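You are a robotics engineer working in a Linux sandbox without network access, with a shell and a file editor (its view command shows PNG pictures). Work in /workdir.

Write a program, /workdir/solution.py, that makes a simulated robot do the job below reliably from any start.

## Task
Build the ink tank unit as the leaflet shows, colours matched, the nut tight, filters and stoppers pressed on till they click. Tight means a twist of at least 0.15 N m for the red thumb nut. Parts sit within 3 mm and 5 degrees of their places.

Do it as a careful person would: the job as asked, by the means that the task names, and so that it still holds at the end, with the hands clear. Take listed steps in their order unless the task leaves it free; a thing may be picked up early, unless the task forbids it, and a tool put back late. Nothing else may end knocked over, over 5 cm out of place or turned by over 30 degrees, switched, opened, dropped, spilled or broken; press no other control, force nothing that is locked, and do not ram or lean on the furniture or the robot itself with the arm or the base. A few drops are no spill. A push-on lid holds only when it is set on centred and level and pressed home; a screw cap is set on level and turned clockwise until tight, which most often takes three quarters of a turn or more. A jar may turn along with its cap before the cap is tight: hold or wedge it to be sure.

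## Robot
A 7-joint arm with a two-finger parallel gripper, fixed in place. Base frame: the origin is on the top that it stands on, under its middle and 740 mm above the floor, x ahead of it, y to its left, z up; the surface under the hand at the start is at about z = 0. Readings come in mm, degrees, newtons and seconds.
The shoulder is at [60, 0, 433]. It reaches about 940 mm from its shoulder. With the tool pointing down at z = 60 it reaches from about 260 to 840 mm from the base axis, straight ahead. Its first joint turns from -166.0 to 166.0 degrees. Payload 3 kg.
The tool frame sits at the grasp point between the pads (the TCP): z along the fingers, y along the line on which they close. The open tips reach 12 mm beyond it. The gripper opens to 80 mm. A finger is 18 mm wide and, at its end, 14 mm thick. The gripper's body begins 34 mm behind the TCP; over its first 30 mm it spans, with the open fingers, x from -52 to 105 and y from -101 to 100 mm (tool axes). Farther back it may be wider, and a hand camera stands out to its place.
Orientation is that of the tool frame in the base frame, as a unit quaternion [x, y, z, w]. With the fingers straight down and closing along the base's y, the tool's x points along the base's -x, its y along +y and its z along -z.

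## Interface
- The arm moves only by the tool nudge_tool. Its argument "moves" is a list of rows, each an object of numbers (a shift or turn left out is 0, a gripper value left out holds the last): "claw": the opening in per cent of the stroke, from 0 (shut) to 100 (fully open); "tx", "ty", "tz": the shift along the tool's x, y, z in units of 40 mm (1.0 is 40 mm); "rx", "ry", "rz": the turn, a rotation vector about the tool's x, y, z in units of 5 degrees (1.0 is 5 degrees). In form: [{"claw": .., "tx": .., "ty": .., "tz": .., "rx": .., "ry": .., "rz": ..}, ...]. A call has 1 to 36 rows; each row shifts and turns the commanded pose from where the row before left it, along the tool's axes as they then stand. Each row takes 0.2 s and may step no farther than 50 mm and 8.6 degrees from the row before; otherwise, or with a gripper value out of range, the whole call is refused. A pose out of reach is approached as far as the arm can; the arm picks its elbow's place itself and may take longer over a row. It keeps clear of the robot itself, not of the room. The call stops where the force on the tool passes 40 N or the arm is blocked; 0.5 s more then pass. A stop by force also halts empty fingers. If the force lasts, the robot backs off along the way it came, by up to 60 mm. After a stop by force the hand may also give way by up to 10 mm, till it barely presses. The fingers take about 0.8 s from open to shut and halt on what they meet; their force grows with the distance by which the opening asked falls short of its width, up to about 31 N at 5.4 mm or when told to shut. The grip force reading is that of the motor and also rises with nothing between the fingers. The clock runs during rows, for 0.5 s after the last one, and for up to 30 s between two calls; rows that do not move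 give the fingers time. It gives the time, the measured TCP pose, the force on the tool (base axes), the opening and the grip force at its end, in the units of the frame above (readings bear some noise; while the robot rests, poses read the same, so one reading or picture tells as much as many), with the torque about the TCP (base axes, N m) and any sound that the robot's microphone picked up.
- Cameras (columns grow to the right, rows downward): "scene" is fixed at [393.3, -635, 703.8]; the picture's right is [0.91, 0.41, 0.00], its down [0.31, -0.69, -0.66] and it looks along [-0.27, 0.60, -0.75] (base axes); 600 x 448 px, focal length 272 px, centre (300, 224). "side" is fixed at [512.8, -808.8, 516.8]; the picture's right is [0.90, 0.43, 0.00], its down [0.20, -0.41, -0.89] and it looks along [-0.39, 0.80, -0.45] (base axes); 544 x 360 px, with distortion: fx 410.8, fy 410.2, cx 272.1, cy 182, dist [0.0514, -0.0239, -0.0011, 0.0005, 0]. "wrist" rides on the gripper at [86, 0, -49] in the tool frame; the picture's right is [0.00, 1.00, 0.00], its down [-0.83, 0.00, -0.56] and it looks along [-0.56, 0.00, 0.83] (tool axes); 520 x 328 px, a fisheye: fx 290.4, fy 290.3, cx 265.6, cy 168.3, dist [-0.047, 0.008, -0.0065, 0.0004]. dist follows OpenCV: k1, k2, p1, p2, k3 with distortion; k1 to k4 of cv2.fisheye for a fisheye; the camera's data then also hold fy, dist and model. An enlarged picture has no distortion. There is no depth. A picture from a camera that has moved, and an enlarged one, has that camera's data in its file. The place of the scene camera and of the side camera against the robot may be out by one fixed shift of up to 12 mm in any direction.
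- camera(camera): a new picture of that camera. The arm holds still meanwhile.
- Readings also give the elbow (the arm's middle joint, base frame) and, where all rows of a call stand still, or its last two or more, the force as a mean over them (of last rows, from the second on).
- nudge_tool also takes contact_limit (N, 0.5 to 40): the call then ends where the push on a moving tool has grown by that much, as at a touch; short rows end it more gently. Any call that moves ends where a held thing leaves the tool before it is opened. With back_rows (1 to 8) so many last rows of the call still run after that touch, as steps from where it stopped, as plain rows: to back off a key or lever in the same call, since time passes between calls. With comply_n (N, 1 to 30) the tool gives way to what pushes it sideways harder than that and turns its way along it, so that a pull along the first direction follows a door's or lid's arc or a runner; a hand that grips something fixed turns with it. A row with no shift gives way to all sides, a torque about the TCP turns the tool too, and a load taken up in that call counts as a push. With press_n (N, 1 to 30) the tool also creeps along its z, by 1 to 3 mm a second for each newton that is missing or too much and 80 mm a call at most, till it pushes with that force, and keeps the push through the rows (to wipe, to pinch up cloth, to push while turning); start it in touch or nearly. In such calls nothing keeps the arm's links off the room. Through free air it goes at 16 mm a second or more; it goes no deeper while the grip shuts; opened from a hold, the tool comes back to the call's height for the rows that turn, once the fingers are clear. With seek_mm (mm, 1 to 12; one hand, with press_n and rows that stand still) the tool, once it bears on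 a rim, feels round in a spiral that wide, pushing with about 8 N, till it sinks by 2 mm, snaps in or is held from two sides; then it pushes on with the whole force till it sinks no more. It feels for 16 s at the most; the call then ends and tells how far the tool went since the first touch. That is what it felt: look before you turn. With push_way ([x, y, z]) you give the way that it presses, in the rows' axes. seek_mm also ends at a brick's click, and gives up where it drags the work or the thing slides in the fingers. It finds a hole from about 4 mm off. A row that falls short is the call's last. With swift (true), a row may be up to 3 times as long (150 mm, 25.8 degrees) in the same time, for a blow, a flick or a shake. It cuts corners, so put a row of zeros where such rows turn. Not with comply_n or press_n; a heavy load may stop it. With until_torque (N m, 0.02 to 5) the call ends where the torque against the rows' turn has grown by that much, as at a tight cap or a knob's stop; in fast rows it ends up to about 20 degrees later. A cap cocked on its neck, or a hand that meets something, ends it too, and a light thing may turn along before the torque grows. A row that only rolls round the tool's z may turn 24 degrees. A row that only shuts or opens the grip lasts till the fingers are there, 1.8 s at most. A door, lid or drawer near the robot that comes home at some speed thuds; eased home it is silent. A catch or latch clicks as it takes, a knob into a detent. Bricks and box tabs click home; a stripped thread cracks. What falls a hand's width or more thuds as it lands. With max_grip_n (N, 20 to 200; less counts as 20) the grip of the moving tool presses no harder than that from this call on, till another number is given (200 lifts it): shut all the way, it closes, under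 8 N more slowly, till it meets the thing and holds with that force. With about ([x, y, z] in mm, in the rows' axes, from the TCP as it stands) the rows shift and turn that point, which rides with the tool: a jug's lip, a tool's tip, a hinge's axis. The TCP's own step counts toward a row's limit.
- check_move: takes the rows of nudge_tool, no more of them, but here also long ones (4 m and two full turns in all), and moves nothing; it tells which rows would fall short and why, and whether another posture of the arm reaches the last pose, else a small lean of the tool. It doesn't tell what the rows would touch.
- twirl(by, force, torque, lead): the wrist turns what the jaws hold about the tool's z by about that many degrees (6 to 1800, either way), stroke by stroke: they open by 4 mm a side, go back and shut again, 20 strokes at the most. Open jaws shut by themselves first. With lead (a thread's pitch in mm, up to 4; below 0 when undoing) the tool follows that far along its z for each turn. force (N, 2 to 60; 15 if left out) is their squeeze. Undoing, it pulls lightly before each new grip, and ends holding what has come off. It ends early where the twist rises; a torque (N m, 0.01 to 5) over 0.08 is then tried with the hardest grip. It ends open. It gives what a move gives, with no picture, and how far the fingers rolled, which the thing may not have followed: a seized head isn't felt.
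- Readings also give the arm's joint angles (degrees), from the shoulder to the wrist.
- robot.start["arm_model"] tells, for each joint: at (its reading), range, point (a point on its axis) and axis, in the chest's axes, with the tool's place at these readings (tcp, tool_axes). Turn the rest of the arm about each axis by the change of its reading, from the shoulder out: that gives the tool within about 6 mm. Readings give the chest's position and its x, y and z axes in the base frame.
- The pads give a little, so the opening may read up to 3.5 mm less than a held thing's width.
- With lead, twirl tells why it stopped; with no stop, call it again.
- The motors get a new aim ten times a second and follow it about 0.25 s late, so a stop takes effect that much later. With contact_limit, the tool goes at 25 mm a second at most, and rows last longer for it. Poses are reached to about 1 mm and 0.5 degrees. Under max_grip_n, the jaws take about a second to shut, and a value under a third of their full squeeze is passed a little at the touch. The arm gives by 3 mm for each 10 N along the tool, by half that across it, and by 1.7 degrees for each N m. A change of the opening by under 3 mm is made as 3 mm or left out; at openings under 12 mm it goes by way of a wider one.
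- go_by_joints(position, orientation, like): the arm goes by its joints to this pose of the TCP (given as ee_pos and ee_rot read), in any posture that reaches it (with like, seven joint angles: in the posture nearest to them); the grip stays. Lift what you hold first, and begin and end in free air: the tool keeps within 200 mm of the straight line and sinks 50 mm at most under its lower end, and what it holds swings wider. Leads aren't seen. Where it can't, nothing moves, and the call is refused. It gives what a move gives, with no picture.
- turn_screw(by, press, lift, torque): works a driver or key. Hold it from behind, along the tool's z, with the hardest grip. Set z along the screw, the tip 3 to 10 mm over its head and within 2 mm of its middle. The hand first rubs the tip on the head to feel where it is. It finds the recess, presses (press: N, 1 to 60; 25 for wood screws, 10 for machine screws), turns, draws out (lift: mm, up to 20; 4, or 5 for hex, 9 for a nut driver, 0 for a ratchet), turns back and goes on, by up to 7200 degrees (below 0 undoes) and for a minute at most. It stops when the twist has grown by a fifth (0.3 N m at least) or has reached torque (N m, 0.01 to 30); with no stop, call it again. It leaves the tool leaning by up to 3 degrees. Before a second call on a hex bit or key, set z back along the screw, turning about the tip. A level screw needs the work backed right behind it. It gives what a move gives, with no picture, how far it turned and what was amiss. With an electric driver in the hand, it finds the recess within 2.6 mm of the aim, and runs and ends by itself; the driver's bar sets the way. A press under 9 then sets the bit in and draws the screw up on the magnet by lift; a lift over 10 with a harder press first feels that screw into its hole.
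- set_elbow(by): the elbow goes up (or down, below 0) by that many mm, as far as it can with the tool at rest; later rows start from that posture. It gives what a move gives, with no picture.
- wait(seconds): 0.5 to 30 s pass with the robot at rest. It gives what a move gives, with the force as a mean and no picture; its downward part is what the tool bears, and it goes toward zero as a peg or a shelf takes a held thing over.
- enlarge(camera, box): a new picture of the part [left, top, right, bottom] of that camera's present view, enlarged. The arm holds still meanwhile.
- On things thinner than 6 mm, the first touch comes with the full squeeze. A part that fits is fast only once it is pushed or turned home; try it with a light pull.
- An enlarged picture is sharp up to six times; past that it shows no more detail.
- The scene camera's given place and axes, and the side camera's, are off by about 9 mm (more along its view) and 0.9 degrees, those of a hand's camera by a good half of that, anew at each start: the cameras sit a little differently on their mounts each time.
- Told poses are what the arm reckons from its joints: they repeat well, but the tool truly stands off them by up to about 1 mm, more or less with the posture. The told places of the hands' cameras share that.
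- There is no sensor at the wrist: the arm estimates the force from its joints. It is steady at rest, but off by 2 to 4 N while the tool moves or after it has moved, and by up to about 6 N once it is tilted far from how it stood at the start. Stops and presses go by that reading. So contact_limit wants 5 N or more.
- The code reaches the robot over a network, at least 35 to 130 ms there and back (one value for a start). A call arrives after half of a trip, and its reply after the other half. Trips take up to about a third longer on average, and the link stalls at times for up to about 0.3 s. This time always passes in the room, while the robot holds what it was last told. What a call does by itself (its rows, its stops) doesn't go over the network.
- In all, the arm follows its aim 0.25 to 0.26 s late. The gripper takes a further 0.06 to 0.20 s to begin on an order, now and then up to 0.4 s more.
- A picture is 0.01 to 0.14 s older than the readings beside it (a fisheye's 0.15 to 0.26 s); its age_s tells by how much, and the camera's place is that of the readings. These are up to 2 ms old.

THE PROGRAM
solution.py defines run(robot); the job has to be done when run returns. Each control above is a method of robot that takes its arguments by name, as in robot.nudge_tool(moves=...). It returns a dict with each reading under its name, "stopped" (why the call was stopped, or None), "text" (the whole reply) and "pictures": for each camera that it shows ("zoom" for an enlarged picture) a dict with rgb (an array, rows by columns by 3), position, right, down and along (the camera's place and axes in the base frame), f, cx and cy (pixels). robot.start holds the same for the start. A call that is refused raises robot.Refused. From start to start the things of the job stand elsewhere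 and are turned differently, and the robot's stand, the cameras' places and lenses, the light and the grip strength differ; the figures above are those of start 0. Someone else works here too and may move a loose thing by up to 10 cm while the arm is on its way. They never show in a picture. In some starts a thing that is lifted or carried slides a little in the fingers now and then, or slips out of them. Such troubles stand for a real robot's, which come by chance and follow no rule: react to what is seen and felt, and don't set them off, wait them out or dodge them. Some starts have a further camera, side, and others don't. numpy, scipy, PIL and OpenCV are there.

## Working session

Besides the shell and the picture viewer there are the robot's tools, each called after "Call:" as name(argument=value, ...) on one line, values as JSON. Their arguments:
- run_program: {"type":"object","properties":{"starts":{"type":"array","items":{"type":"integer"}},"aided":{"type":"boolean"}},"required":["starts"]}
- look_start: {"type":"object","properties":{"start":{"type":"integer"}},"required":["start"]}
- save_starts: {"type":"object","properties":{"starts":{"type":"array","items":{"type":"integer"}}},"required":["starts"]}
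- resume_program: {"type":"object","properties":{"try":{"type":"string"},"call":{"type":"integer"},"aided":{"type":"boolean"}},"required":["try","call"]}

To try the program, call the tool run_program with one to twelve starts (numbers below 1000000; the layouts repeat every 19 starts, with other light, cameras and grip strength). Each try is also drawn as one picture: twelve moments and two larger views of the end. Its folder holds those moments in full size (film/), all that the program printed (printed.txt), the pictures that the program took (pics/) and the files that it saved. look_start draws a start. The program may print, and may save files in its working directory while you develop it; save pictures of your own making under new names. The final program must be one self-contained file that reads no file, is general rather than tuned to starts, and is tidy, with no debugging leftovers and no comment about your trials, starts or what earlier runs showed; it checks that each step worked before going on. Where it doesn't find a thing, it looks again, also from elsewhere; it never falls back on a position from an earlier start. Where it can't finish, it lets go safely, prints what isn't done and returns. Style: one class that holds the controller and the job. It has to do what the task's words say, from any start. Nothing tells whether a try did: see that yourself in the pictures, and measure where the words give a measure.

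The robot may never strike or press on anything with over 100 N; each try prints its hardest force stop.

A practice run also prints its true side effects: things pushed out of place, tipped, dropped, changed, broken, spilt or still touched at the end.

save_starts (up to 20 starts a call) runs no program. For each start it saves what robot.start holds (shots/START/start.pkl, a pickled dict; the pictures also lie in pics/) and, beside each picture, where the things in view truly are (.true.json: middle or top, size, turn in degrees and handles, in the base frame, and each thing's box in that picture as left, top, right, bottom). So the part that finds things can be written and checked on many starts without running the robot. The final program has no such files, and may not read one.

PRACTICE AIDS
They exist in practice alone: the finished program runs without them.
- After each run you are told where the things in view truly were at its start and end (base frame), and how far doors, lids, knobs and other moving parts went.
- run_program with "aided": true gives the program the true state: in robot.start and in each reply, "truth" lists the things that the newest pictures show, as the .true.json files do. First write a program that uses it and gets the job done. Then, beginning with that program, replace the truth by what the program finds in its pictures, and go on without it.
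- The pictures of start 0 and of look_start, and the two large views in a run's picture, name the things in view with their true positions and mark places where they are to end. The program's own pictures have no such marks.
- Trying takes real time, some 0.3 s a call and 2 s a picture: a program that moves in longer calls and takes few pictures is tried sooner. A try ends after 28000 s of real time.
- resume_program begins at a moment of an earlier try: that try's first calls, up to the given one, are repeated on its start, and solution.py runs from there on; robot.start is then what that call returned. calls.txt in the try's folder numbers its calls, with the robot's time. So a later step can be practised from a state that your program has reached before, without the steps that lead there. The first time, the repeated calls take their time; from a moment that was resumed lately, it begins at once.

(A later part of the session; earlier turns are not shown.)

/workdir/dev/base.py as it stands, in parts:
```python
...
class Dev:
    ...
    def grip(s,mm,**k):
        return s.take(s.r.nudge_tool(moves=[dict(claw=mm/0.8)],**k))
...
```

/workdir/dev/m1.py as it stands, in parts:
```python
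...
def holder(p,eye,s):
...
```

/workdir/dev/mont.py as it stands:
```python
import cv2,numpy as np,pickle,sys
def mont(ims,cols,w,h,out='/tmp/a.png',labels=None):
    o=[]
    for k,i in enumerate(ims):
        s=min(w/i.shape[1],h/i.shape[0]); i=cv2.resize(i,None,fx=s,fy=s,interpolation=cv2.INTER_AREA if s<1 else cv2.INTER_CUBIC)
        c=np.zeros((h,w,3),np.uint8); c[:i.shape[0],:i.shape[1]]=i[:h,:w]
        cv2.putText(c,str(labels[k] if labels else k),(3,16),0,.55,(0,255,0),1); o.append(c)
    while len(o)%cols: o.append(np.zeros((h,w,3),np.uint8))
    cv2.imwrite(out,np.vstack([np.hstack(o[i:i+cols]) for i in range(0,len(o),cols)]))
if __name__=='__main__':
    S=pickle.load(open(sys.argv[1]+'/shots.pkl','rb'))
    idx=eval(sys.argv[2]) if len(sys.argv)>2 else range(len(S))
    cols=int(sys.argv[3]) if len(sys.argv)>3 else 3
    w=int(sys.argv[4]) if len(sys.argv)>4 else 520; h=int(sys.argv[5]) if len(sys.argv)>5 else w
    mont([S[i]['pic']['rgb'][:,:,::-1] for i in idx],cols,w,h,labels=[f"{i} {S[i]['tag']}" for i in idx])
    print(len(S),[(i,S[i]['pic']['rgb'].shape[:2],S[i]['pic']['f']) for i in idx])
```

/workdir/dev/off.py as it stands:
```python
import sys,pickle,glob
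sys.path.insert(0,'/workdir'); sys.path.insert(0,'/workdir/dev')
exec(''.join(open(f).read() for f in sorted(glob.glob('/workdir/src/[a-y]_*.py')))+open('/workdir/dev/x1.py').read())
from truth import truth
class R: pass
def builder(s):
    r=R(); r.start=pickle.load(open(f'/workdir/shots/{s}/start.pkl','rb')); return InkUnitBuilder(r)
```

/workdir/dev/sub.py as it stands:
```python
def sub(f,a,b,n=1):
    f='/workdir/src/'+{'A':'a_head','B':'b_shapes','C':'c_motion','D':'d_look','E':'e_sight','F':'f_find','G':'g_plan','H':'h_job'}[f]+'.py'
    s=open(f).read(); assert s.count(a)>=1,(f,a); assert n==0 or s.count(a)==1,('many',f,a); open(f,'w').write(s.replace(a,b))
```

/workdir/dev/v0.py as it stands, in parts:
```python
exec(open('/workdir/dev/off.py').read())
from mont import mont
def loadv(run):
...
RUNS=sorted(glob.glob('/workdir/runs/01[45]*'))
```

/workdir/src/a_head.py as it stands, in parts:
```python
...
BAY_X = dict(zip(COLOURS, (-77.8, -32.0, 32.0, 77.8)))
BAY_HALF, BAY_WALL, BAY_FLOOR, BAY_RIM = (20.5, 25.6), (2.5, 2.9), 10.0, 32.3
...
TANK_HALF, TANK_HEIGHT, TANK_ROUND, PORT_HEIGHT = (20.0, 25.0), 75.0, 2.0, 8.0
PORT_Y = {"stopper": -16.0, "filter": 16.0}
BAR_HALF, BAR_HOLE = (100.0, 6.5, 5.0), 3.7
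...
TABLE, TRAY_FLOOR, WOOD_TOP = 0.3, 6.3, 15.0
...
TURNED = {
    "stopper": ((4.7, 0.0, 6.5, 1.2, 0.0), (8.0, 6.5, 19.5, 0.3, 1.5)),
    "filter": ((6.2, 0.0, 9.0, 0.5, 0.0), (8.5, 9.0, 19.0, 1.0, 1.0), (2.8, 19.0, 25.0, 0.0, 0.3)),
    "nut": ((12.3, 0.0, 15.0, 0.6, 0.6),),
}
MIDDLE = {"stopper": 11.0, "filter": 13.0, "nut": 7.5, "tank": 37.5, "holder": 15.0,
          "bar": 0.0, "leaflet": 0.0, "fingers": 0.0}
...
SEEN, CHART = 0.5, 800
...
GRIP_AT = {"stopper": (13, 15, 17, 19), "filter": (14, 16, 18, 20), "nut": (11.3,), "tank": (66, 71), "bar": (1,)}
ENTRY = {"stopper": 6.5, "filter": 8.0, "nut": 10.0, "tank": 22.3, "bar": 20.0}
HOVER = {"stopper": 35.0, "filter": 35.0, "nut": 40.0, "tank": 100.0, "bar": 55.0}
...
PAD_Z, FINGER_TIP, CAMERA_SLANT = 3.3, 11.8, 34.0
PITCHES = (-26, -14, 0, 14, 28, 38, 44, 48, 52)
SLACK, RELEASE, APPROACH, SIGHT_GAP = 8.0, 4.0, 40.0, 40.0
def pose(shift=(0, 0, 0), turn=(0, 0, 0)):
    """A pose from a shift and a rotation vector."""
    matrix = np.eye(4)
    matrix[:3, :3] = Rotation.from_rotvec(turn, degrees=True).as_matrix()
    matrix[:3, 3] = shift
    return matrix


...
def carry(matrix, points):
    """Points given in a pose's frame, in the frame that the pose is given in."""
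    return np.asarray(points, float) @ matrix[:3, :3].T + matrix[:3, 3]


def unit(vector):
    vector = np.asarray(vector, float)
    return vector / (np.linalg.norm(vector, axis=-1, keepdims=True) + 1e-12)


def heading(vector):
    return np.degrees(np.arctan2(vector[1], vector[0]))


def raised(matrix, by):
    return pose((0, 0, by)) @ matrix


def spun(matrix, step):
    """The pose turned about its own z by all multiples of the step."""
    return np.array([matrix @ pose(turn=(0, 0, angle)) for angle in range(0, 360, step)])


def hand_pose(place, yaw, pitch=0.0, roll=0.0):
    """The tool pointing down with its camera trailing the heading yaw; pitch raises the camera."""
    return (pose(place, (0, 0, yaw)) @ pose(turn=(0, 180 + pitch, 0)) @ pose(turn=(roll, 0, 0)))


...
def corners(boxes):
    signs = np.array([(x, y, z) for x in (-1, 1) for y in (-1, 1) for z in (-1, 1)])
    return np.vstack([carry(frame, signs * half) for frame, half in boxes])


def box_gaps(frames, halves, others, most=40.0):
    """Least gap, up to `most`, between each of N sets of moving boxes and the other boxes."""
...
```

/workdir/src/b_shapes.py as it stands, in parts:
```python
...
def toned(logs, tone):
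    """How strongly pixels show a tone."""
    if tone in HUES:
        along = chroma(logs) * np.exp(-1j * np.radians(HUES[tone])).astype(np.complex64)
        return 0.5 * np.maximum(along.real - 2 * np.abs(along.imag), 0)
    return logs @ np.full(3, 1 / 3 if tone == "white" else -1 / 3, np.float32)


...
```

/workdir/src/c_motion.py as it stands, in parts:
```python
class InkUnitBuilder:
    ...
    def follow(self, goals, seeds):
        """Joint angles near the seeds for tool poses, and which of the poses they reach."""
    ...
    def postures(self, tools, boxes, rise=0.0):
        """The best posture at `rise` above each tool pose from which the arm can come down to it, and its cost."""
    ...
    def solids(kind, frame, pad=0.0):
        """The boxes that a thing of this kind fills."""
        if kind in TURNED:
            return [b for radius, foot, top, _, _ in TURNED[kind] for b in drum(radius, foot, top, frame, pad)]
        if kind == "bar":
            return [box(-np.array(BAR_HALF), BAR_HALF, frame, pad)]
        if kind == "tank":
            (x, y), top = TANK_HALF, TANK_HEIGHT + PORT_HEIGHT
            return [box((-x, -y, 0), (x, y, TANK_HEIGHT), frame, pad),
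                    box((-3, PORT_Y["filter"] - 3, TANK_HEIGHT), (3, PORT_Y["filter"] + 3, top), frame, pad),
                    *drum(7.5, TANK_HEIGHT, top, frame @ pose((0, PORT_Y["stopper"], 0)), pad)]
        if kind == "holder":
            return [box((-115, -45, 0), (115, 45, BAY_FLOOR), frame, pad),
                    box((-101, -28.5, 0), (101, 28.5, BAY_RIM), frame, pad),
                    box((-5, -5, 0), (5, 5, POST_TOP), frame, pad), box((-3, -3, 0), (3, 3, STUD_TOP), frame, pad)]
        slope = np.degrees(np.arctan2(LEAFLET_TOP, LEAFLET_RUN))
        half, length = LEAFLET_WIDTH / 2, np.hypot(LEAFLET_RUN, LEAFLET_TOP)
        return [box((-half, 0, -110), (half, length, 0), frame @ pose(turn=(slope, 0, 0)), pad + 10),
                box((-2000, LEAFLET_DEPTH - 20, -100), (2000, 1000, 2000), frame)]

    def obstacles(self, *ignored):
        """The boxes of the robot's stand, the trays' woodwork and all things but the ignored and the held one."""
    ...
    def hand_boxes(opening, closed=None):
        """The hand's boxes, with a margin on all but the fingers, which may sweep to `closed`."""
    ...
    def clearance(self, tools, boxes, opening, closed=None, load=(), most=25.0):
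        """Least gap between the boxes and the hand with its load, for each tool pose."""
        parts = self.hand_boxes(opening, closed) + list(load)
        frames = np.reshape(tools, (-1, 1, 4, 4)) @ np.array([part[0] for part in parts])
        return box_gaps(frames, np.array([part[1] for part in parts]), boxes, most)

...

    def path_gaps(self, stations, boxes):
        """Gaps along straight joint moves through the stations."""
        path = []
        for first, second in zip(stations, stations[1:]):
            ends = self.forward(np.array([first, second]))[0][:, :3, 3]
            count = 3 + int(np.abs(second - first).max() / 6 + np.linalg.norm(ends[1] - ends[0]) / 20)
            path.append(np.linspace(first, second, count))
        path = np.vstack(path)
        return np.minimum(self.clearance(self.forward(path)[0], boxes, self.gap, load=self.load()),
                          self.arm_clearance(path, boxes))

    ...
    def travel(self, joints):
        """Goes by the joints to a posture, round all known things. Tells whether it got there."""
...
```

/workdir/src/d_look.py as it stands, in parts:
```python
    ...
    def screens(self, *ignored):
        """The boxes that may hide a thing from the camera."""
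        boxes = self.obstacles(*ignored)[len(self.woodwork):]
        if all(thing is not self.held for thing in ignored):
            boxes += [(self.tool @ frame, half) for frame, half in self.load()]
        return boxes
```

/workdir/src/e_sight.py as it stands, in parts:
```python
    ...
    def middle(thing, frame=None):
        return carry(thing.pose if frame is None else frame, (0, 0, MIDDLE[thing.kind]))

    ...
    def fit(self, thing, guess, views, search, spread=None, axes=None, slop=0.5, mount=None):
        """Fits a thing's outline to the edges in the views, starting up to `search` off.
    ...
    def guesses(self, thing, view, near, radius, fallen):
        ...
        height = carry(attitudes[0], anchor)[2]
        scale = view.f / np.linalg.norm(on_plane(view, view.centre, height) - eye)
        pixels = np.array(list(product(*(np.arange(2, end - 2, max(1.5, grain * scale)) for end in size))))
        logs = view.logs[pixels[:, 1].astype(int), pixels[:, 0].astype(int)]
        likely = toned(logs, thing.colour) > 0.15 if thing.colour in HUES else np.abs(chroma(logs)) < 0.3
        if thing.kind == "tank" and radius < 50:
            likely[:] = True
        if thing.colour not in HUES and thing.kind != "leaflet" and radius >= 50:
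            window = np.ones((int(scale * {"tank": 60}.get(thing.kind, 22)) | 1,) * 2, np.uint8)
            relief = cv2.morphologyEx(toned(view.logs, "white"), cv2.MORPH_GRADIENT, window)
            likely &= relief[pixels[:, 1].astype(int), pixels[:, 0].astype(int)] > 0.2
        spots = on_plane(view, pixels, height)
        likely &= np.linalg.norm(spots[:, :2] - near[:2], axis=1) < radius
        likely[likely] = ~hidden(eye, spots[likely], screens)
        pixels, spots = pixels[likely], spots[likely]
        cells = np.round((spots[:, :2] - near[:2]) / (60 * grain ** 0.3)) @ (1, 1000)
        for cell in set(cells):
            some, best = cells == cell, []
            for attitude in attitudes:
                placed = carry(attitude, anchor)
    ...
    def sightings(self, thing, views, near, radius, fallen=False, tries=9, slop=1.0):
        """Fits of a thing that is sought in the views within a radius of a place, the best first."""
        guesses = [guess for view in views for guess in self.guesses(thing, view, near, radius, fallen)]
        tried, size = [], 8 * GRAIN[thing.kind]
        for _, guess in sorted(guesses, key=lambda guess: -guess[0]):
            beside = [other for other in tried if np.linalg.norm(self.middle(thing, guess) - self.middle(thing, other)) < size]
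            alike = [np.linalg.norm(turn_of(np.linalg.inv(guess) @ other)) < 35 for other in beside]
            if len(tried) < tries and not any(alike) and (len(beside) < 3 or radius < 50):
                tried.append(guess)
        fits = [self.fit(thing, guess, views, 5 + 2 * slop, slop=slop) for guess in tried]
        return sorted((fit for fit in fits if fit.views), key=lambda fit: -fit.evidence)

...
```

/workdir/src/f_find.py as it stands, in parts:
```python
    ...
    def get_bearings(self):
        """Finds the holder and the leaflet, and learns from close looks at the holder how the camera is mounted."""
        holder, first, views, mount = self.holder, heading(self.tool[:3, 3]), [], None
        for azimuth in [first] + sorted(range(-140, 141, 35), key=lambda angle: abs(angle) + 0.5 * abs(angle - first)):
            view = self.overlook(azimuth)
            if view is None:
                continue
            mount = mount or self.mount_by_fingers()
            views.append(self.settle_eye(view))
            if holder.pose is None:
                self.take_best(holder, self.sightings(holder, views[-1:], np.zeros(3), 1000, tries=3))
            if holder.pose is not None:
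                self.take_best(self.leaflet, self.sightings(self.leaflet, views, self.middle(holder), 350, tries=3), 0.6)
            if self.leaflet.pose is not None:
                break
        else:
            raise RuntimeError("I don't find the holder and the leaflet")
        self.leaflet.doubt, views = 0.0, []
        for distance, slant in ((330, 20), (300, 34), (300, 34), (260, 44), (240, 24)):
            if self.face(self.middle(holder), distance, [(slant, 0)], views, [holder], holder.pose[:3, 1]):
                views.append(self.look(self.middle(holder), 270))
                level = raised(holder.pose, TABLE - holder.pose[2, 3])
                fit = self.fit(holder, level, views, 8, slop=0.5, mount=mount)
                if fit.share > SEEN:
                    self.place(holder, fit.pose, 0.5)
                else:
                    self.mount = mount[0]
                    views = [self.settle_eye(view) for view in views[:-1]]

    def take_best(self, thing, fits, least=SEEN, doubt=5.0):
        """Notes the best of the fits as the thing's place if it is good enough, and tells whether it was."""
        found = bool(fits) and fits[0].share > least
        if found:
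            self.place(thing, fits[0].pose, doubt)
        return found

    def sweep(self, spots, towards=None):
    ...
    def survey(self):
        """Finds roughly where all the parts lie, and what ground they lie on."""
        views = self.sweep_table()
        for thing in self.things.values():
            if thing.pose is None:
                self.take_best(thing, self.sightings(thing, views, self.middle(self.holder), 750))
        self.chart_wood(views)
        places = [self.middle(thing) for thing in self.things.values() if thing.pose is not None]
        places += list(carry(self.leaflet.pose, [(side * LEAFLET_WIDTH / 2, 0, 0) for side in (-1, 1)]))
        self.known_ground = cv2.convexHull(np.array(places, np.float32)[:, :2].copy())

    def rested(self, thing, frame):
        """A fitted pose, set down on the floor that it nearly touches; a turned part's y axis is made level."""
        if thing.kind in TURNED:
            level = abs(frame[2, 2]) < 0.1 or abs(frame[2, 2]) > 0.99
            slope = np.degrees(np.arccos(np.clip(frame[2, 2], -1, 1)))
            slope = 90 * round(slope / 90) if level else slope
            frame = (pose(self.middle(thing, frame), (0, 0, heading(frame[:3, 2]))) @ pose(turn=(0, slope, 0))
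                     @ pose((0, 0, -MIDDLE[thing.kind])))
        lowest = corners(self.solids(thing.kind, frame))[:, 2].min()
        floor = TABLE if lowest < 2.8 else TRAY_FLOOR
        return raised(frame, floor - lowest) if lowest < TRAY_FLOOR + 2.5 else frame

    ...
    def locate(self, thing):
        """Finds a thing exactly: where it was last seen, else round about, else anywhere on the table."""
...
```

```bash
cd /workdir && python3 - <<'E'
import sys; sys.path.insert(0,'/workdir/dev')
from sub import sub
sub('A','''def spun(matrix, step):''','''def swung(matrix, start, end, about):
    """The pose turned about a point by the least turn that takes one direction to another."""
    axis = np.cross(start, end)
    angle = np.degrees(np.arctan2(np.linalg.norm(axis), np.dot(start, end)))
    return pose(about, angle * unit(axis)) @ pose(-np.asarray(about)) @ matrix


def spun(matrix, step):''')
sub('E','''            window = np.ones((int(scale * {"tank": 60}.get(thing.kind, 22)) | 1,) * 2, np.uint8)
            relief = cv2.morphologyEx(toned(view.logs, "white"), cv2.MORPH_GRADIENT, window)
            likely &= relief[pixels[:, 1].astype(int), pixels[:, 0].astype(int)] > 0.2
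''','''            span, sift, least = {"tank": (50, cv2.MORPH_GRADIENT, 0.3),
                                 "bar": (24, cv2.MORPH_TOPHAT, 0.2)}.get(thing.kind, (30, cv2.MORPH_BLACKHAT, 0.1))
            relief = cv2.morphologyEx(toned(view.logs, "white"), sift, np.ones((int(scale * span) | 1,) * 2, np.uint8))
            likely &= relief[pixels[:, 1].astype(int), pixels[:, 0].astype(int)] > least
''')
sub('E','''        return sorted((fit for fit in fits if fit.views), key''','''        if fits and thing.kind == "tank":
            best = max(fits, key=lambda fit: fit.evidence).pose
            fits += [self.fit(thing, frame, views, 3, slop=slop) for frame in spun(best, 180)]
        return sorted((fit for fit in fits if fit.views), key''')
sub('F','''        if thing.kind in TURNED:
            level = abs(frame[2, 2]) < 0.1 or abs(frame[2, 2]) > 0.99
            slope = np.degrees(np.arccos(np.clip(frame[2, 2], -1, 1)))
            slope = 90 * round(slope / 90) if level else slope
            frame = (pose(self.middle(thing, frame), (0, 0, heading(frame[:3, 2]))) @ pose(turn=(0, slope, 0))
                     @ pose((0, 0, -MIDDLE[thing.kind])))
''','''        middle, least = self.middle(thing, frame), {"bar": 0.025, "tank": 0.05}.get(thing.kind, 0.1)
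        if thing.kind in TURNED:
            slope = np.degrees(np.arccos(np.clip(frame[2, 2], -1, 1)))
            frame = pose(middle, (0, 0, heading(frame[:3, 2]))) @ pose(turn=(0, slope, 0)) @ pose((0, 0, -MIDDLE[thing.kind]))
        frame = swung(frame, frame[:3, :3] @ np.where(np.abs(frame[2, :3]) > least, frame[2, :3], 0), (0, 0, 1), middle)
''')
sub('F','''            if holder.pose is not None:
                self.take_best(self.leaflet, self.sightings(self.leaflet, views, self.middle(holder), 350, tries=3), 0.6)
''','''            if holder.pose is not None and len(views) > 2:
                self.take_best(self.leaflet, self.sightings(self.leaflet, views, self.middle(holder), 350, tries=4))
''')
sub('F','''    def take_best(self, thing, fits, least=SEEN, doubt=5.0):
        """Notes the best of the fits as the thing's place if it is good enough, and tells whether it was."""
        found = bool(fits) and fits[0].share > least
        if found:
            self.place(thing, fits[0].pose, doubt)
        return found
''','''    def take_best(self, thing, fits):
        """Notes the best of the fits as the thing's rough place, if it is good enough."""
        if fits and fits[0].share > SEEN:
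            self.place(thing, fits[0].pose, 4.0)
''')
sub('F','self.leaflet.doubt, views = 0.0, []','views = []')
sub('F','''        self.known_ground = cv2.convexHull(np.array(places, np.float32)[:, :2].copy())
''','''        self.known_ground = cv2.convexHull(np.array(places, np.float32)[:, :2].copy())
        for thing in self.things.values():
            if thing.pose is None:
                self.locate(thing)
''')
sub('C','''pose(turn=(slope, 0, 0)), pad + 10)''','''pose(turn=(slope, 0, 0)), pad + 6)''')
sub('C','''    def path_gaps(''','''    def go(self, joints):
        if not self.travel(joints):
            raise RuntimeError("the arm didn't get to where it was going")

    def path_gaps(''')
E
cat > src/g_plan.py <<'E'

    # ------------------------------------------------------------------ planning

    def ways_down(self, tools, boxes, opening, rise, closed=None, load=()):
        """For tool poses that are come at from `rise` above: the joints up there, and a cost (inf: barred)."""
        joints, costs = np.zeros((len(tools), 7)), np.full(len(tools), np.inf)
        gaps = np.where(self.clearance(tools, self.table, opening, closed, most=1.0) > 0, 8.0, 0.0)
        for lift in [height for height in (0, 4, 10, 20, 40, 70) if height < rise] + [rise]:
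            free = gaps > 0
            gaps[free] = np.minimum(gaps[free], self.clearance(
                raised(tools[free], lift), boxes, opening, None if lift else closed, load, most=8.0))
        free = np.flatnonzero(gaps > 0)
        if len(free):
            joints[free], costs[free] = self.postures(tools[free], boxes, rise)
            costs[free] += 6 / (gaps[free] + 1)
        return joints, costs

    @staticmethod
    def holds(kind, frame):
        """How the pads may close on a part: the direction, its width that way, the places between them, a cost."""
        along = [(0, 0, height) for height in GRIP_AT[kind]]
        if kind == "tank":
            return [(frame[:3, 1], 2 * TANK_HALF[1], along, 0), (frame[:3, 0], 2 * TANK_HALF[0], along, 0)]
        if kind == "bar":
            return [(frame[:3, 1], 2 * BAR_HALF[1], along, 0), (frame[:3, 2], 2 * BAR_HALF[2], along, 0)]
        width, length = 2 * max(part[0] for part in TURNED[kind]), TURNED[kind][-1][2]
        if abs(frame[2, 2]) > 0.8:
            return [(turn[:3, 1], width, along, 0) for turn in spun(frame, 15)[:12]]
        return [(frame[:3, 1], width, along, 0), (frame[:3, 2], length, [(0, y, length / 2) for y in (0, -4, 4)], 3)]

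    def grasps(self, kind, frame):
        """Ways to take a part at a pose: the tool's pose, the part's pose in the shut hand, widths and a cost."""
        floor = np.clip(corners(self.solids(kind, frame))[:, 2].min(), TABLE, TRAY_FLOOR)
        skews = list(product((0, -18, 18), (0, -10, 10))) if kind in TURNED and abs(frame[2, 2]) <= 0.8 else [(0, 0)]
        skews += [(0, roll) for roll in (-20, -10, 10, 20) if kind == "bar"]
        found = []
        for normal, width, places, penalty in self.holds(kind, frame):
            if abs(normal[2]) > 0.4:
                continue
            for (rank, place), side, pitch, (skew, roll) in product(enumerate(places), (90, -90), PITCHES, skews):
                if skew and roll:
                    continue
                place = carry(frame, place)
                tool = hand_pose((0, 0, 0), heading(normal) + side + skew, pitch, roll)
                tool[:3, 3] = place - PAD_Z * tool[:3, 2]
                opening = width + SLACK + 0.2 * abs(skew)
                lowest = carry(tool, corners(self.hand_boxes(opening)[-6:]))[:, 2].min()
                rise = max(0.0, floor + 1.0 - lowest)
                tool = raised(tool, rise)
                squared = swung(frame, normal, tool[:3, 1] * np.sign(tool[:3, 1] @ normal), place)
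                cost = penalty + 0.3 * rank + abs(pitch) / 25 + abs(skew) / 5 + abs(roll) / 3 + rise / 4
                found.append(SimpleNamespace(tool=tool, grip=np.linalg.inv(tool) @ squared, width=width, opening=opening, cost=cost))
        return found

    def takes(self, thing, wanted=lambda grip: True):
        """The grasps that the arm can make, cheapest first; `wanted` picks among the part's poses in the hand."""
        grasps = [grasp for grasp in self.grasps(thing.kind, thing.pose) if wanted(grasp.grip)]
        boxes, own = self.obstacles(thing), self.solids(thing.kind, thing.pose)
        for opening, width in {(grasp.opening, grasp.width) for grasp in grasps}:
            alike = [grasp for grasp in grasps if (grasp.opening, grasp.width) == (opening, width)]
            tools = np.array([grasp.tool for grasp in alike])
            joints, costs = self.ways_down(tools, boxes, opening, APPROACH, closed=width)
            costs[self.clearance(tools, own, opening, most=2.0) < 1] = np.inf
            for grasp, above, cost in zip(alike, joints, costs):
                grasp.joints, grasp.cost = above, grasp.cost + cost
        return sorted((grasp for grasp in grasps if grasp.cost < np.inf), key=lambda grasp: grasp.cost)

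    def seat(self, thing):
        """The pose that a part has in the finished unit."""
        top = BAY_FLOOR + TANK_HEIGHT
        if thing.kind in PORT_Y:
            sunk = TANK_HEIGHT + PORT_HEIGHT - ENTRY[thing.kind]
            return self.things[f"{thing.colour} tank"].pose @ pose((0, PORT_Y[thing.kind], sunk))
        return self.holder.pose @ pose({"tank": (BAY_X.get(thing.colour, 0), 0, BAY_FLOOR),
                                        "bar": (0, 0, top + BAR_HALF[2]),
                                        "nut": (0, 0, top + 2 * BAR_HALF[2])}[thing.kind])

    @staticmethod
    def fit_grip(kind, grip):
        """Whether a part that lies so in the hand can be set into the unit."""
        lean = np.degrees(np.arccos(np.clip(-grip[2, 2], -1, 1)))
        if kind in ("tank", "bar"):
            return abs(grip[1, 1]) > 0.99 and lean < (48 if kind == "tank" else 25)
        return abs(grip[1, 2]) < 0.1 and lean < (3 if kind == "nut" else 54)

    def setting(self, thing, grip, width):
        """The cheapest way to set a part, held so, into the unit.

        It gives the part's turn on its seat, how far short of the seat the hand has to stop, the joints above and a cost.
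        """
        spins = spun(np.eye(4), {"tank": 360, "bar": 180, "nut": 20}.get(thing.kind, 10))
        tools, options = self.seat(thing) @ spins @ np.linalg.inv(grip), []
        for short in (0.0, 3.5) if thing.kind in PORT_Y else (0.0,):
            joints, costs = self.ways_down(raised(tools, short), self.obstacles(thing), width + RELEASE,
                                           HOVER[thing.kind] - short, closed=width - 2)
            if thing.kind == "nut":
                costs += np.abs(joints[:, 6] - self.limits[6].mean() + 70) / 20
            best = np.argmin(costs)
            options.append(SimpleNamespace(spin=spins[best], short=short, joints=joints[best], cost=costs[best] + 2 * short))
            if options[0].cost < 12:
                break
        return min(options, key=lambda option: option.cost)

    def direct_take(self, thing):
        """The best grasp with which the part can go straight into the unit, or None."""
        best, least, floor = None, np.inf, np.inf
        for take in self.takes(thing, lambda grip: self.fit_grip(thing.kind, grip))[:30]:
            if take.cost + min(floor, 8) - 2 < least:
                cost = self.setting(thing, take.grip, take.width).cost
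                floor = min(floor, cost)
                if take.cost + cost < least:
                    best, least = take, take.cost + cost
        return best

    def free_spots(self, thing):
        """Clear places on the table or in a tray, between the things that were found there."""
        radius = {"bar": 105, "tank": 50}.get(thing.kind, 32)
        spots = np.array([spot for spot in carry(self.holder.pose, list(product(range(-520, 521, 40), range(-280, 281, 40), [0])))
                          if cv2.pointPolygonTest(self.known_ground, (spot[0], spot[1]), True) > 25])
        frames = np.array([[pose(spot + (0, 0, 61))] for spot in spots])
        gaps = box_gaps(frames, np.array([(radius, radius, 60.0)]), self.obstacles(thing), most=50.0)
        chosen = []
        for index in np.argsort(np.linalg.norm(spots - self.middle(thing), axis=1) / 20 - gaps):
            if gaps[index] > -70 * (thing.kind == "bar") and all(np.linalg.norm(spots[index] - spot) > 70 for spot in chosen):
                chosen.append(spots[index])
        return chosen[:12]

    def resting_poses(self, thing, attitude):
        """Poses on clear places for a part, with costs: low where it could be taken straight into the unit.

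        They show it as it is best taken, or else at the attitude in which it lay before.
        """
        def spread(frame):
            frame = pose(-self.middle(thing, frame)) @ frame
            frame = raised(frame, TABLE - corners(self.solids(thing.kind, frame))[:, 2].min())
            return np.array([turn @ frame for spot in spots for turn in spun(pose((*spot[:2], 0)), 30)]).reshape(-1, 4, 4)

        spots = self.free_spots(thing)
        goals, spare = spread(pose(turn=(0, 90 * (thing.kind in PORT_Y), 0))), spread(attitude)
        costs = np.full(len(goals), 30.0)
        grasps = [grasp for goal in goals[:1] for grasp in self.grasps(thing.kind, goal) if self.fit_grip(thing.kind, grasp.grip)]
        for grasp in sorted(grasps, key=lambda grasp: grasp.cost):
            if self.setting(thing, grasp.grip, grasp.width).cost < np.inf:
                tools = goals @ np.linalg.inv(goals[0]) @ grasp.tool
                costs = np.minimum(costs, self.ways_down(tools, self.obstacles(thing), grasp.opening, APPROACH)[1])
                break
        return np.concatenate([goals, spare]), np.concatenate([costs, np.full(len(spare), 40.0)])

    def laying(self, thing, grip, width, rests):
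        """The cheapest way to lay a part, held so, at one of the resting poses: its pose, the joints above, a cost."""
        options, load = [], self.solids(thing.kind, grip, 3.0)
        for limit, tilt in product((25, 50), (0, 16, -16)):
            goals, costs = (column[rests[1] < limit] for column in rests)
            tools = goals @ np.linalg.inv(grip) @ pose(turn=(0, tilt, 0))
            upright = tools[:, 2, 2] < -0.6
            tools, costs = tools[upright], costs[upright] + abs(tilt) / 4
            tools[:, 2, 3] = TABLE + 0.5 - (tools[:, 2, :3] @ corners(self.solids(thing.kind, grip)).T).min(axis=1)
            joints, extra = self.ways_down(tools, self.obstacles(thing), width + SLACK, APPROACH, load=load)
            options += [SimpleNamespace(goal=tool @ grip, joints=above, cost=cost)
                        for tool, above, cost in zip(tools, joints, costs + extra) if cost < np.inf]
            if options:
                return min(options, key=lambda option: option.cost)
        return None

    def roundabout_take(self, thing):
        """A grasp with which the part can be laid down again where it is better to take."""
        rests, best, least = self.resting_poses(thing, thing.pose), None, np.inf
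        for take in self.takes(thing)[:60]:
            laying = self.laying(thing, take.grip, take.width, rests)
            if laying and take.cost + laying.cost < least:
                best, least = take, take.cost + laying.cost
                if laying.cost < 25:
                    break
        if best is None:
            raise RuntimeError(f"I find no way to take the {thing.name}")
        return best

    def way_up(self):
        """Shifts that take the held part up from where it lay, round anything that overhangs it."""
        boxes, load = self.screens(self.held), self.load()
        least = min(self.clearance(self.tool, boxes, self.gap, load=load)[0] - 0.5, 2.0)
        for far, angle in [(0, 0)] + list(product((25, 50, 75, 110), range(0, 360, 30))):
            aside = pose(turn=(0, 0, angle))[:3, 0] * far + (0, 0, 16)
            shifts = np.vstack([np.linspace((0, 0, 16), aside, 8), np.linspace(aside, aside + (0, 0, 110), 12)])
            tools = np.array([pose(shift) for shift in shifts]) @ self.tool
            if self.clearance(tools, boxes, self.gap, load=load).min() > least and self.follow(tools[[7, 10]], self.joints)[1].all():
                return [(0, 0, 16), aside, aside + (0, 0, APPROACH - 16)] if far else [(0, 0, APPROACH)]
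        return [(0, 0, 16)]
E
cat > dev/p1.py <<'E'
exec(open('/workdir/dev/v0.py').read())
for run in [RUNS[i] for i in eval(sys.argv[1])]:
    b,V,T=loadv(run); b.things,b.woodwork=pickle.load(open('/workdir/dev/things%s.pkl'%run[-2:],'rb')); b.holder=b.things['holder']; b.leaflet=b.things['leaflet']
    for n,t in b.things.items():
        if t.pose is None: t.pose=T[n]
        if t.kind not in('holder','leaflet'): t.pose=b.rested(t,t.pose); t.doubt=2
    places=[b.middle(t) for t in b.things.values()]+list(carry(b.leaflet.pose,[(s*210,0,0) for s in (-1,1)])); b.known_ground=cv2.convexHull(np.array(places,np.float32)[:,:2].copy())
    print('---',run[-3:],b.holder.pose[:2,3])
    for kind in ('tank','bar','nut','filter','stopper'):
        for t in [t for t in b.things.values() if t.kind==kind]:
            t0=time.time(); take=b.direct_take(t); tag='direct'
            if not take:
                tag='ROUND'
                try:
                    take=b.roundabout_take(t); L=b.laying(t,take.grip,take.width,b.resting_poses(t,t.pose))
                    tag+=' from %s w%.0f lean %.0f cost %.1f+%.1f by %.0f'%(t.pose[:3,3].round(),take.width,np.degrees(np.arccos(-take.tool[2,2])),take.cost,L.cost,np.linalg.norm(L.goal[:3,3]-t.pose[:3,3]))
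                    t.pose=b.rested(t,L.goal); take=b.direct_take(t)
                except RuntimeError as e: print('!!!!',e,t.pose[:3,3]); take=None
            if take:
                S=b.setting(t,take.grip,take.width); P=np.linalg.inv(b.holder.pose)@b.seat(t)@S.spin@np.linalg.inv(take.grip)
                if tag!='direct' or kind=='stopper' or take.cost+S.cost>16 or time.time()-t0>4: print('%-16s'%t.name,tag,'take %.1f lean %.0f'%(take.cost,np.degrees(np.arccos(-take.tool[2,2]))),'set %.1f short %.1f yaw %.0f z %.0f'%(S.cost,S.short,heading(-P[:3,0]),P[2,3]),'%.1fs'%(time.time()-t0))
            else: print('FAIL',t.name,tag,'%.1fs'%(time.time()-t0))
            t.pose=b.seat(t); t.doubt=.3
E
(python3 dev/p1.py "range(0,6)" > /tmp/o1.txt 2>&1 &  python3 dev/p1.py "range(6,11)" > /tmp/o2.txt 2>&1; wait); cat /tmp/o1.txt /tmp/o2.txt
```

```text
--- rt0 [265.8   50.12]
cyan filter      direct take 16.7 lean 39 set 2.8 short 0.0 yaw -70 z 107 0.3s
cyan stopper     direct take 14.9 lean 38 set 7.3 short 0.0 yaw -90 z 108 0.6s
magenta stopper  ROUND from [  44. -258.    8.] w16 lean 28 cost 5.0+5.9 by 301 take 6.7 lean 48 set 14.3 short 3.5 yaw -130 z 108 3.6s
yellow stopper   ROUND from [ 112. -172.    8.] w20 lean 48 cost 8.9+4.5 by 240 take 6.5 lean 48 set 13.6 short 3.5 yaw -50 z 108 3.5s
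black stopper    direct take 15.3 lean 48 set 5.3 short 0.0 yaw -90 z 108 0.7s
--- rt5 [506.4  200.95]
yellow filter    ROUND from [562. 104.   9.] w25 lean 0 cost 5.5+4.3 by 294 take 4.8 lean 38 set 4.8 short 0.0 yaw -100 z 101 2.8s
cyan stopper     direct take 8.6 lean 52 set 10.3 short 3.5 yaw -90 z 107 1.0s
!!!! I find no way to take the magenta stopper [ 178.85 -105.65    8.3 ]
FAIL magenta stopper ROUND 1.2s
yellow stopper   ROUND from [206.  -6.   8.] w16 lean 0 cost 14.6+4.4 by 400 take 6.4 lean 48 set 6.9 short 0.0 yaw 110 z 108 2.8s
black stopper    ROUND from [212. 150.   8.] w20 lean 14 cost 8.9+4.4 by 277 take 6.2 lean 48 set 4.6 short 0.0 yaw -90 z 108 2.8s
--- t20 [499.48 216.02]
yellow filter    ROUND from [686. 300.   9.] w17 lean 0 cost 2.4+5.0 by 61 take 6.2 lean 38 set 4.6 short 0.0 yaw -110 z 107 2.2s
cyan stopper     ROUND from [781.  18.   8.] w16 lean 0 cost 2.6+5.0 by 597 take 6.5 lean 44 set 6.1 short 0.0 yaw -90 z 108 2.8s
magenta stopper  direct take 8.0 lean 48 set 6.7 short 0.0 yaw 80 z 108 0.9s
yellow stopper   ROUND from [714. 192.  16.] w16 lean 0 cost 2.3+4.9 by 63 take 6.9 lean 48 set 5.4 short 0.0 yaw 110 z 108 3.1s
black stopper    direct take 10.7 lean 39 set 4.6 short 0.0 yaw 120 z 107 0.5s
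--- t21 [265.25  49.8 ]
yellow filter    ROUND from [373.  18.   9.] w17 lean 0 cost 4.1+4.7 by 279 take 4.7 lean 38 set 4.8 short 0.0 yaw -100 z 101 2.0s
cyan stopper     ROUND from [ 204. -399.    8.] w20 lean 0 cost 6.6+4.7 by 664 take 6.4 lean 48 set 5.1 short 0.0 yaw -90 z 108 2.3s
magenta stopper  ROUND from [  29. -158.    8.] w20 lean 48 cost 10.0+4.5 by 332 take 6.5 lean 48 set 14.3 short 3.5 yaw -130 z 108 3.1s
yellow stopper   direct take 12.5 lean 38 set 11.9 short 3.5 yaw -50 z 108 0.8s
black stopper    direct take 6.2 lean 48 set 5.3 short 0.0 yaw -90 z 108 0.6s
--- t22 [266.75 149.9 ]
cyan filter      ROUND from [427. -70.  15.] w25 lean 0 cost 6.2+4.5 by 409 take 5.1 lean 38 set 3.0 short 0.0 yaw -90 z 103 2.1s
cyan stopper     ROUND from [ 174. -315.    8.] w20 lean 0 cost 7.2+4.6 by 677 take 6.3 lean 48 set 4.8 short 0.0 yaw -90 z 108 2.4s
magenta stopper  ROUND from [ 184. -242.   14.] w16 lean 10 cost 12.8+4.4 by 606 take 6.3 lean 48 set 10.6 short 0.0 yaw 60 z 108 3.0s
yellow stopper   direct take 3.9 lean 14 set 18.3 short 3.5 yaw -65 z 105 1.8s
black stopper    ROUND from [ 244. -235.   14.] w20 lean 0 cost 7.1+4.6 by 584 take 6.3 lean 48 set 5.1 short 0.0 yaw -90 z 108 2.7s
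--- t23 [400.15 265.72]
cyan filter      ROUND from [735. 284.  15.] w17 lean 0 cost 2.5+4.4 by 142 take 5.3 lean 38 set 3.3 short 0.0 yaw -90 z 103 2.1s
cyan stopper     direct take 4.9 lean 26 set 5.3 short 0.0 yaw 90 z 108 1.0s
magenta stopper  direct take 6.4 lean 48 set 8.0 short 0.0 yaw 80 z 108 0.6s
yellow stopper   ROUND from [677. 172.  14.] w20 lean 0 cost 7.2+4.5 by 207 take 6.4 lean 48 set 6.2 short 0.0 yaw 110 z 108 2.6s
black stopper    direct take 6.7 lean 48 set 5.6 short 0.0 yaw -90 z 108 1.0s
/workdir/dev/p1.py:16: RuntimeWarning: invalid value encountered in arccos
  tag+=' from %s w%.0f lean %.0f cost %.1f+%.1f by %.0f'%(t.pose[:3,3].round(),take.width,np.degrees(np.arccos(-take.tool[2,2])),take.cost,L.cost,np.linalg.norm(L.goal[:3,3]-t.pose[:3,3]))
--- t25 [265.09  49.72]
cyan filter      direct take 13.7 lean 38 set 3.1 short 0.0 yaw -90 z 103 0.8s
yellow filter    ROUND from [404. -31.   9.] w25 lean 14 cost 6.7+4.6 by 269 take 4.9 lean 38 set 4.8 short 0.0 yaw -100 z 101 1.9s
cyan stopper     direct take 6.4 lean 48 set 5.1 short 0.0 yaw -90 z 108 0.5s
magenta stopper  ROUND from [  55. -213.    8.] w16 lean 44 cost 5.6+6.1 by 293 take 7.6 lean 48 set 14.2 short 3.5 yaw -130 z 108 3.6s
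yellow stopper   ROUND from [  -8. -203.    8.] w20 lean 44 cost 8.8+4.5 by 350 take 6.4 lean 48 set 13.6 short 3.5 yaw -50 z 108 3.3s
black stopper    ROUND from [ 170. -328.   14.] w20 lean nan cost 9.1+4.7 by 606 take 6.4 lean 48 set 5.3 short 0.0 yaw -90 z 108 2.7s
--- t26 [265.89  49.96]
yellow filter    ROUND from [388.  -6.   9.] w17 lean 14 cost 3.7+4.5 by 313 take 4.8 lean 38 set 4.8 short 0.0 yaw -100 z 101 2.2s
cyan stopper     ROUND from [ 162. -417.    8.] w16 lean 0 cost 6.8+4.8 by 237 take 6.3 lean 48 set 5.1 short 0.0 yaw -90 z 108 2.4s
magenta stopper  ROUND from [ 236. -417.    8.] w20 lean 0 cost 6.5+4.8 by 183 take 6.3 lean 48 set 14.3 short 3.5 yaw -130 z 108 3.4s
yellow stopper   ROUND from [  82. -198.   10.] w16 lean 38 cost 5.4+4.1 by 256 take 6.1 lean 48 set 13.6 short 3.5 yaw -50 z 108 4.4s
black stopper    direct take 14.6 lean 48 set 5.3 short 0.0 yaw -90 z 108 1.1s
--- t27 [265.3   49.83]
magenta filter   ROUND from [ 357. -348.    9.] w25 lean 0 cost 7.9+4.5 by 49 take 4.7 lean 38 set 4.8 short 0.0 yaw -80 z 101 2.2s
yellow filter    ROUND from [376.  26.   9.] w17 lean 0 cost 3.9+4.5 by 332 take 4.7 lean 38 set 4.8 short 0.0 yaw -100 z 101 2.3s
cyan stopper     direct take 7.0 lean 48 set 5.1 short 0.0 yaw -90 z 108 0.6s
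magenta stopper  direct take 6.2 lean 48 set 14.3 short 3.5 yaw -130 z 108 1.2s
yellow stopper   ROUND from [ 140. -226.    7.] w20 lean 30 cost 15.5+4.5 by 212 take 6.4 lean 48 set 13.6 short 3.5 yaw -50 z 108 3.6s
black stopper    direct take 8.6 lean 38 set 7.4 short 0.0 yaw -90 z 108 0.5s
--- t28 [449.56 265.81]
cyan tank        ROUND from [196. 207.   6.] w40 lean 26 cost 4.9+4.4 by 340 take 2.2 lean 0 set 2.9 short 0.0 yaw 180 z 79 0.9s
thumb nut        ROUND from [778. 311.   6.] w25 lean 14 cost 3.0+4.4 by 95 take 2.2 lean 0 set 3.4 short 0.0 yaw 150 z 110 1.9s
cyan filter      ROUND from [665. 266.   9.] w17 lean 0 cost 2.3+4.5 by 161 take 5.2 lean 38 set 3.5 short 0.0 yaw -90 z 103 2.5s
yellow filter    ROUND from [630. 368.  15.] w17 lean 0 cost 2.3+4.4 by 252 take 4.9 lean 38 set 5.3 short 0.0 yaw -100 z 101 2.5s
cyan stopper     direct take 11.0 lean 39 set 6.3 short 0.0 yaw 120 z 107 0.6s
magenta stopper  direct take 6.9 lean 48 set 7.1 short 0.0 yaw 80 z 108 0.7s
yellow stopper   ROUND from [820. 141.  10.] w16 lean 14 cost 5.8+4.7 by 145 take 6.7 lean 48 set 5.7 short 0.0 yaw 110 z 108 2.7s
black stopper    ROUND from [725. 180.   8.] w20 lean 0 cost 7.1+4.3 by 142 take 6.5 lean 48 set 5.5 short 0.0 yaw 110 z 108 2.7s
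--- t29 [265.77 250.07]
!!!! I find no way to take the cyan filter [ 294.99 -183.5     8.8 ]
FAIL cyan filter ROUND 1.0s
magenta filter   direct take 14.3 lean 39 set 2.8 short 0.0 yaw -70 z 107 0.5s
yellow filter    ROUND from [387. 298.   9.] w25 lean 0 cost 5.7+4.3 by 221 take 4.7 lean 38 set 4.8 short 0.0 yaw -100 z 101 2.2s
black filter     ROUND from [ 275. -133.    9.] w17 lean 0 cost 11.4+4.3 by 614 take 5.1 lean 38 set 3.0 short 0.0 yaw -90 z 103 2.2s
cyan stopper     ROUND from [ 226. -122.    8.] w20 lean 28 cost 9.4+4.3 by 607 take 6.2 lean 44 set 5.5 short 0.0 yaw -90 z 108 2.8s
FAIL magenta stopper ROUND from [238. -11.  14.] w16 lean 52 cost 7.6+9.0 by 509 2.3s
!!!! I find no way to take the yellow stopper [162.94  12.51   1.82]
FAIL yellow stopper ROUND 1.8s
black stopper    ROUND from [ 227. -205.   14.] w16 lean 14 cost 6.2+4.6 by 697 take 6.5 lean 48 set 4.9 short 0.0 yaw -90 z 108 2.7s
```

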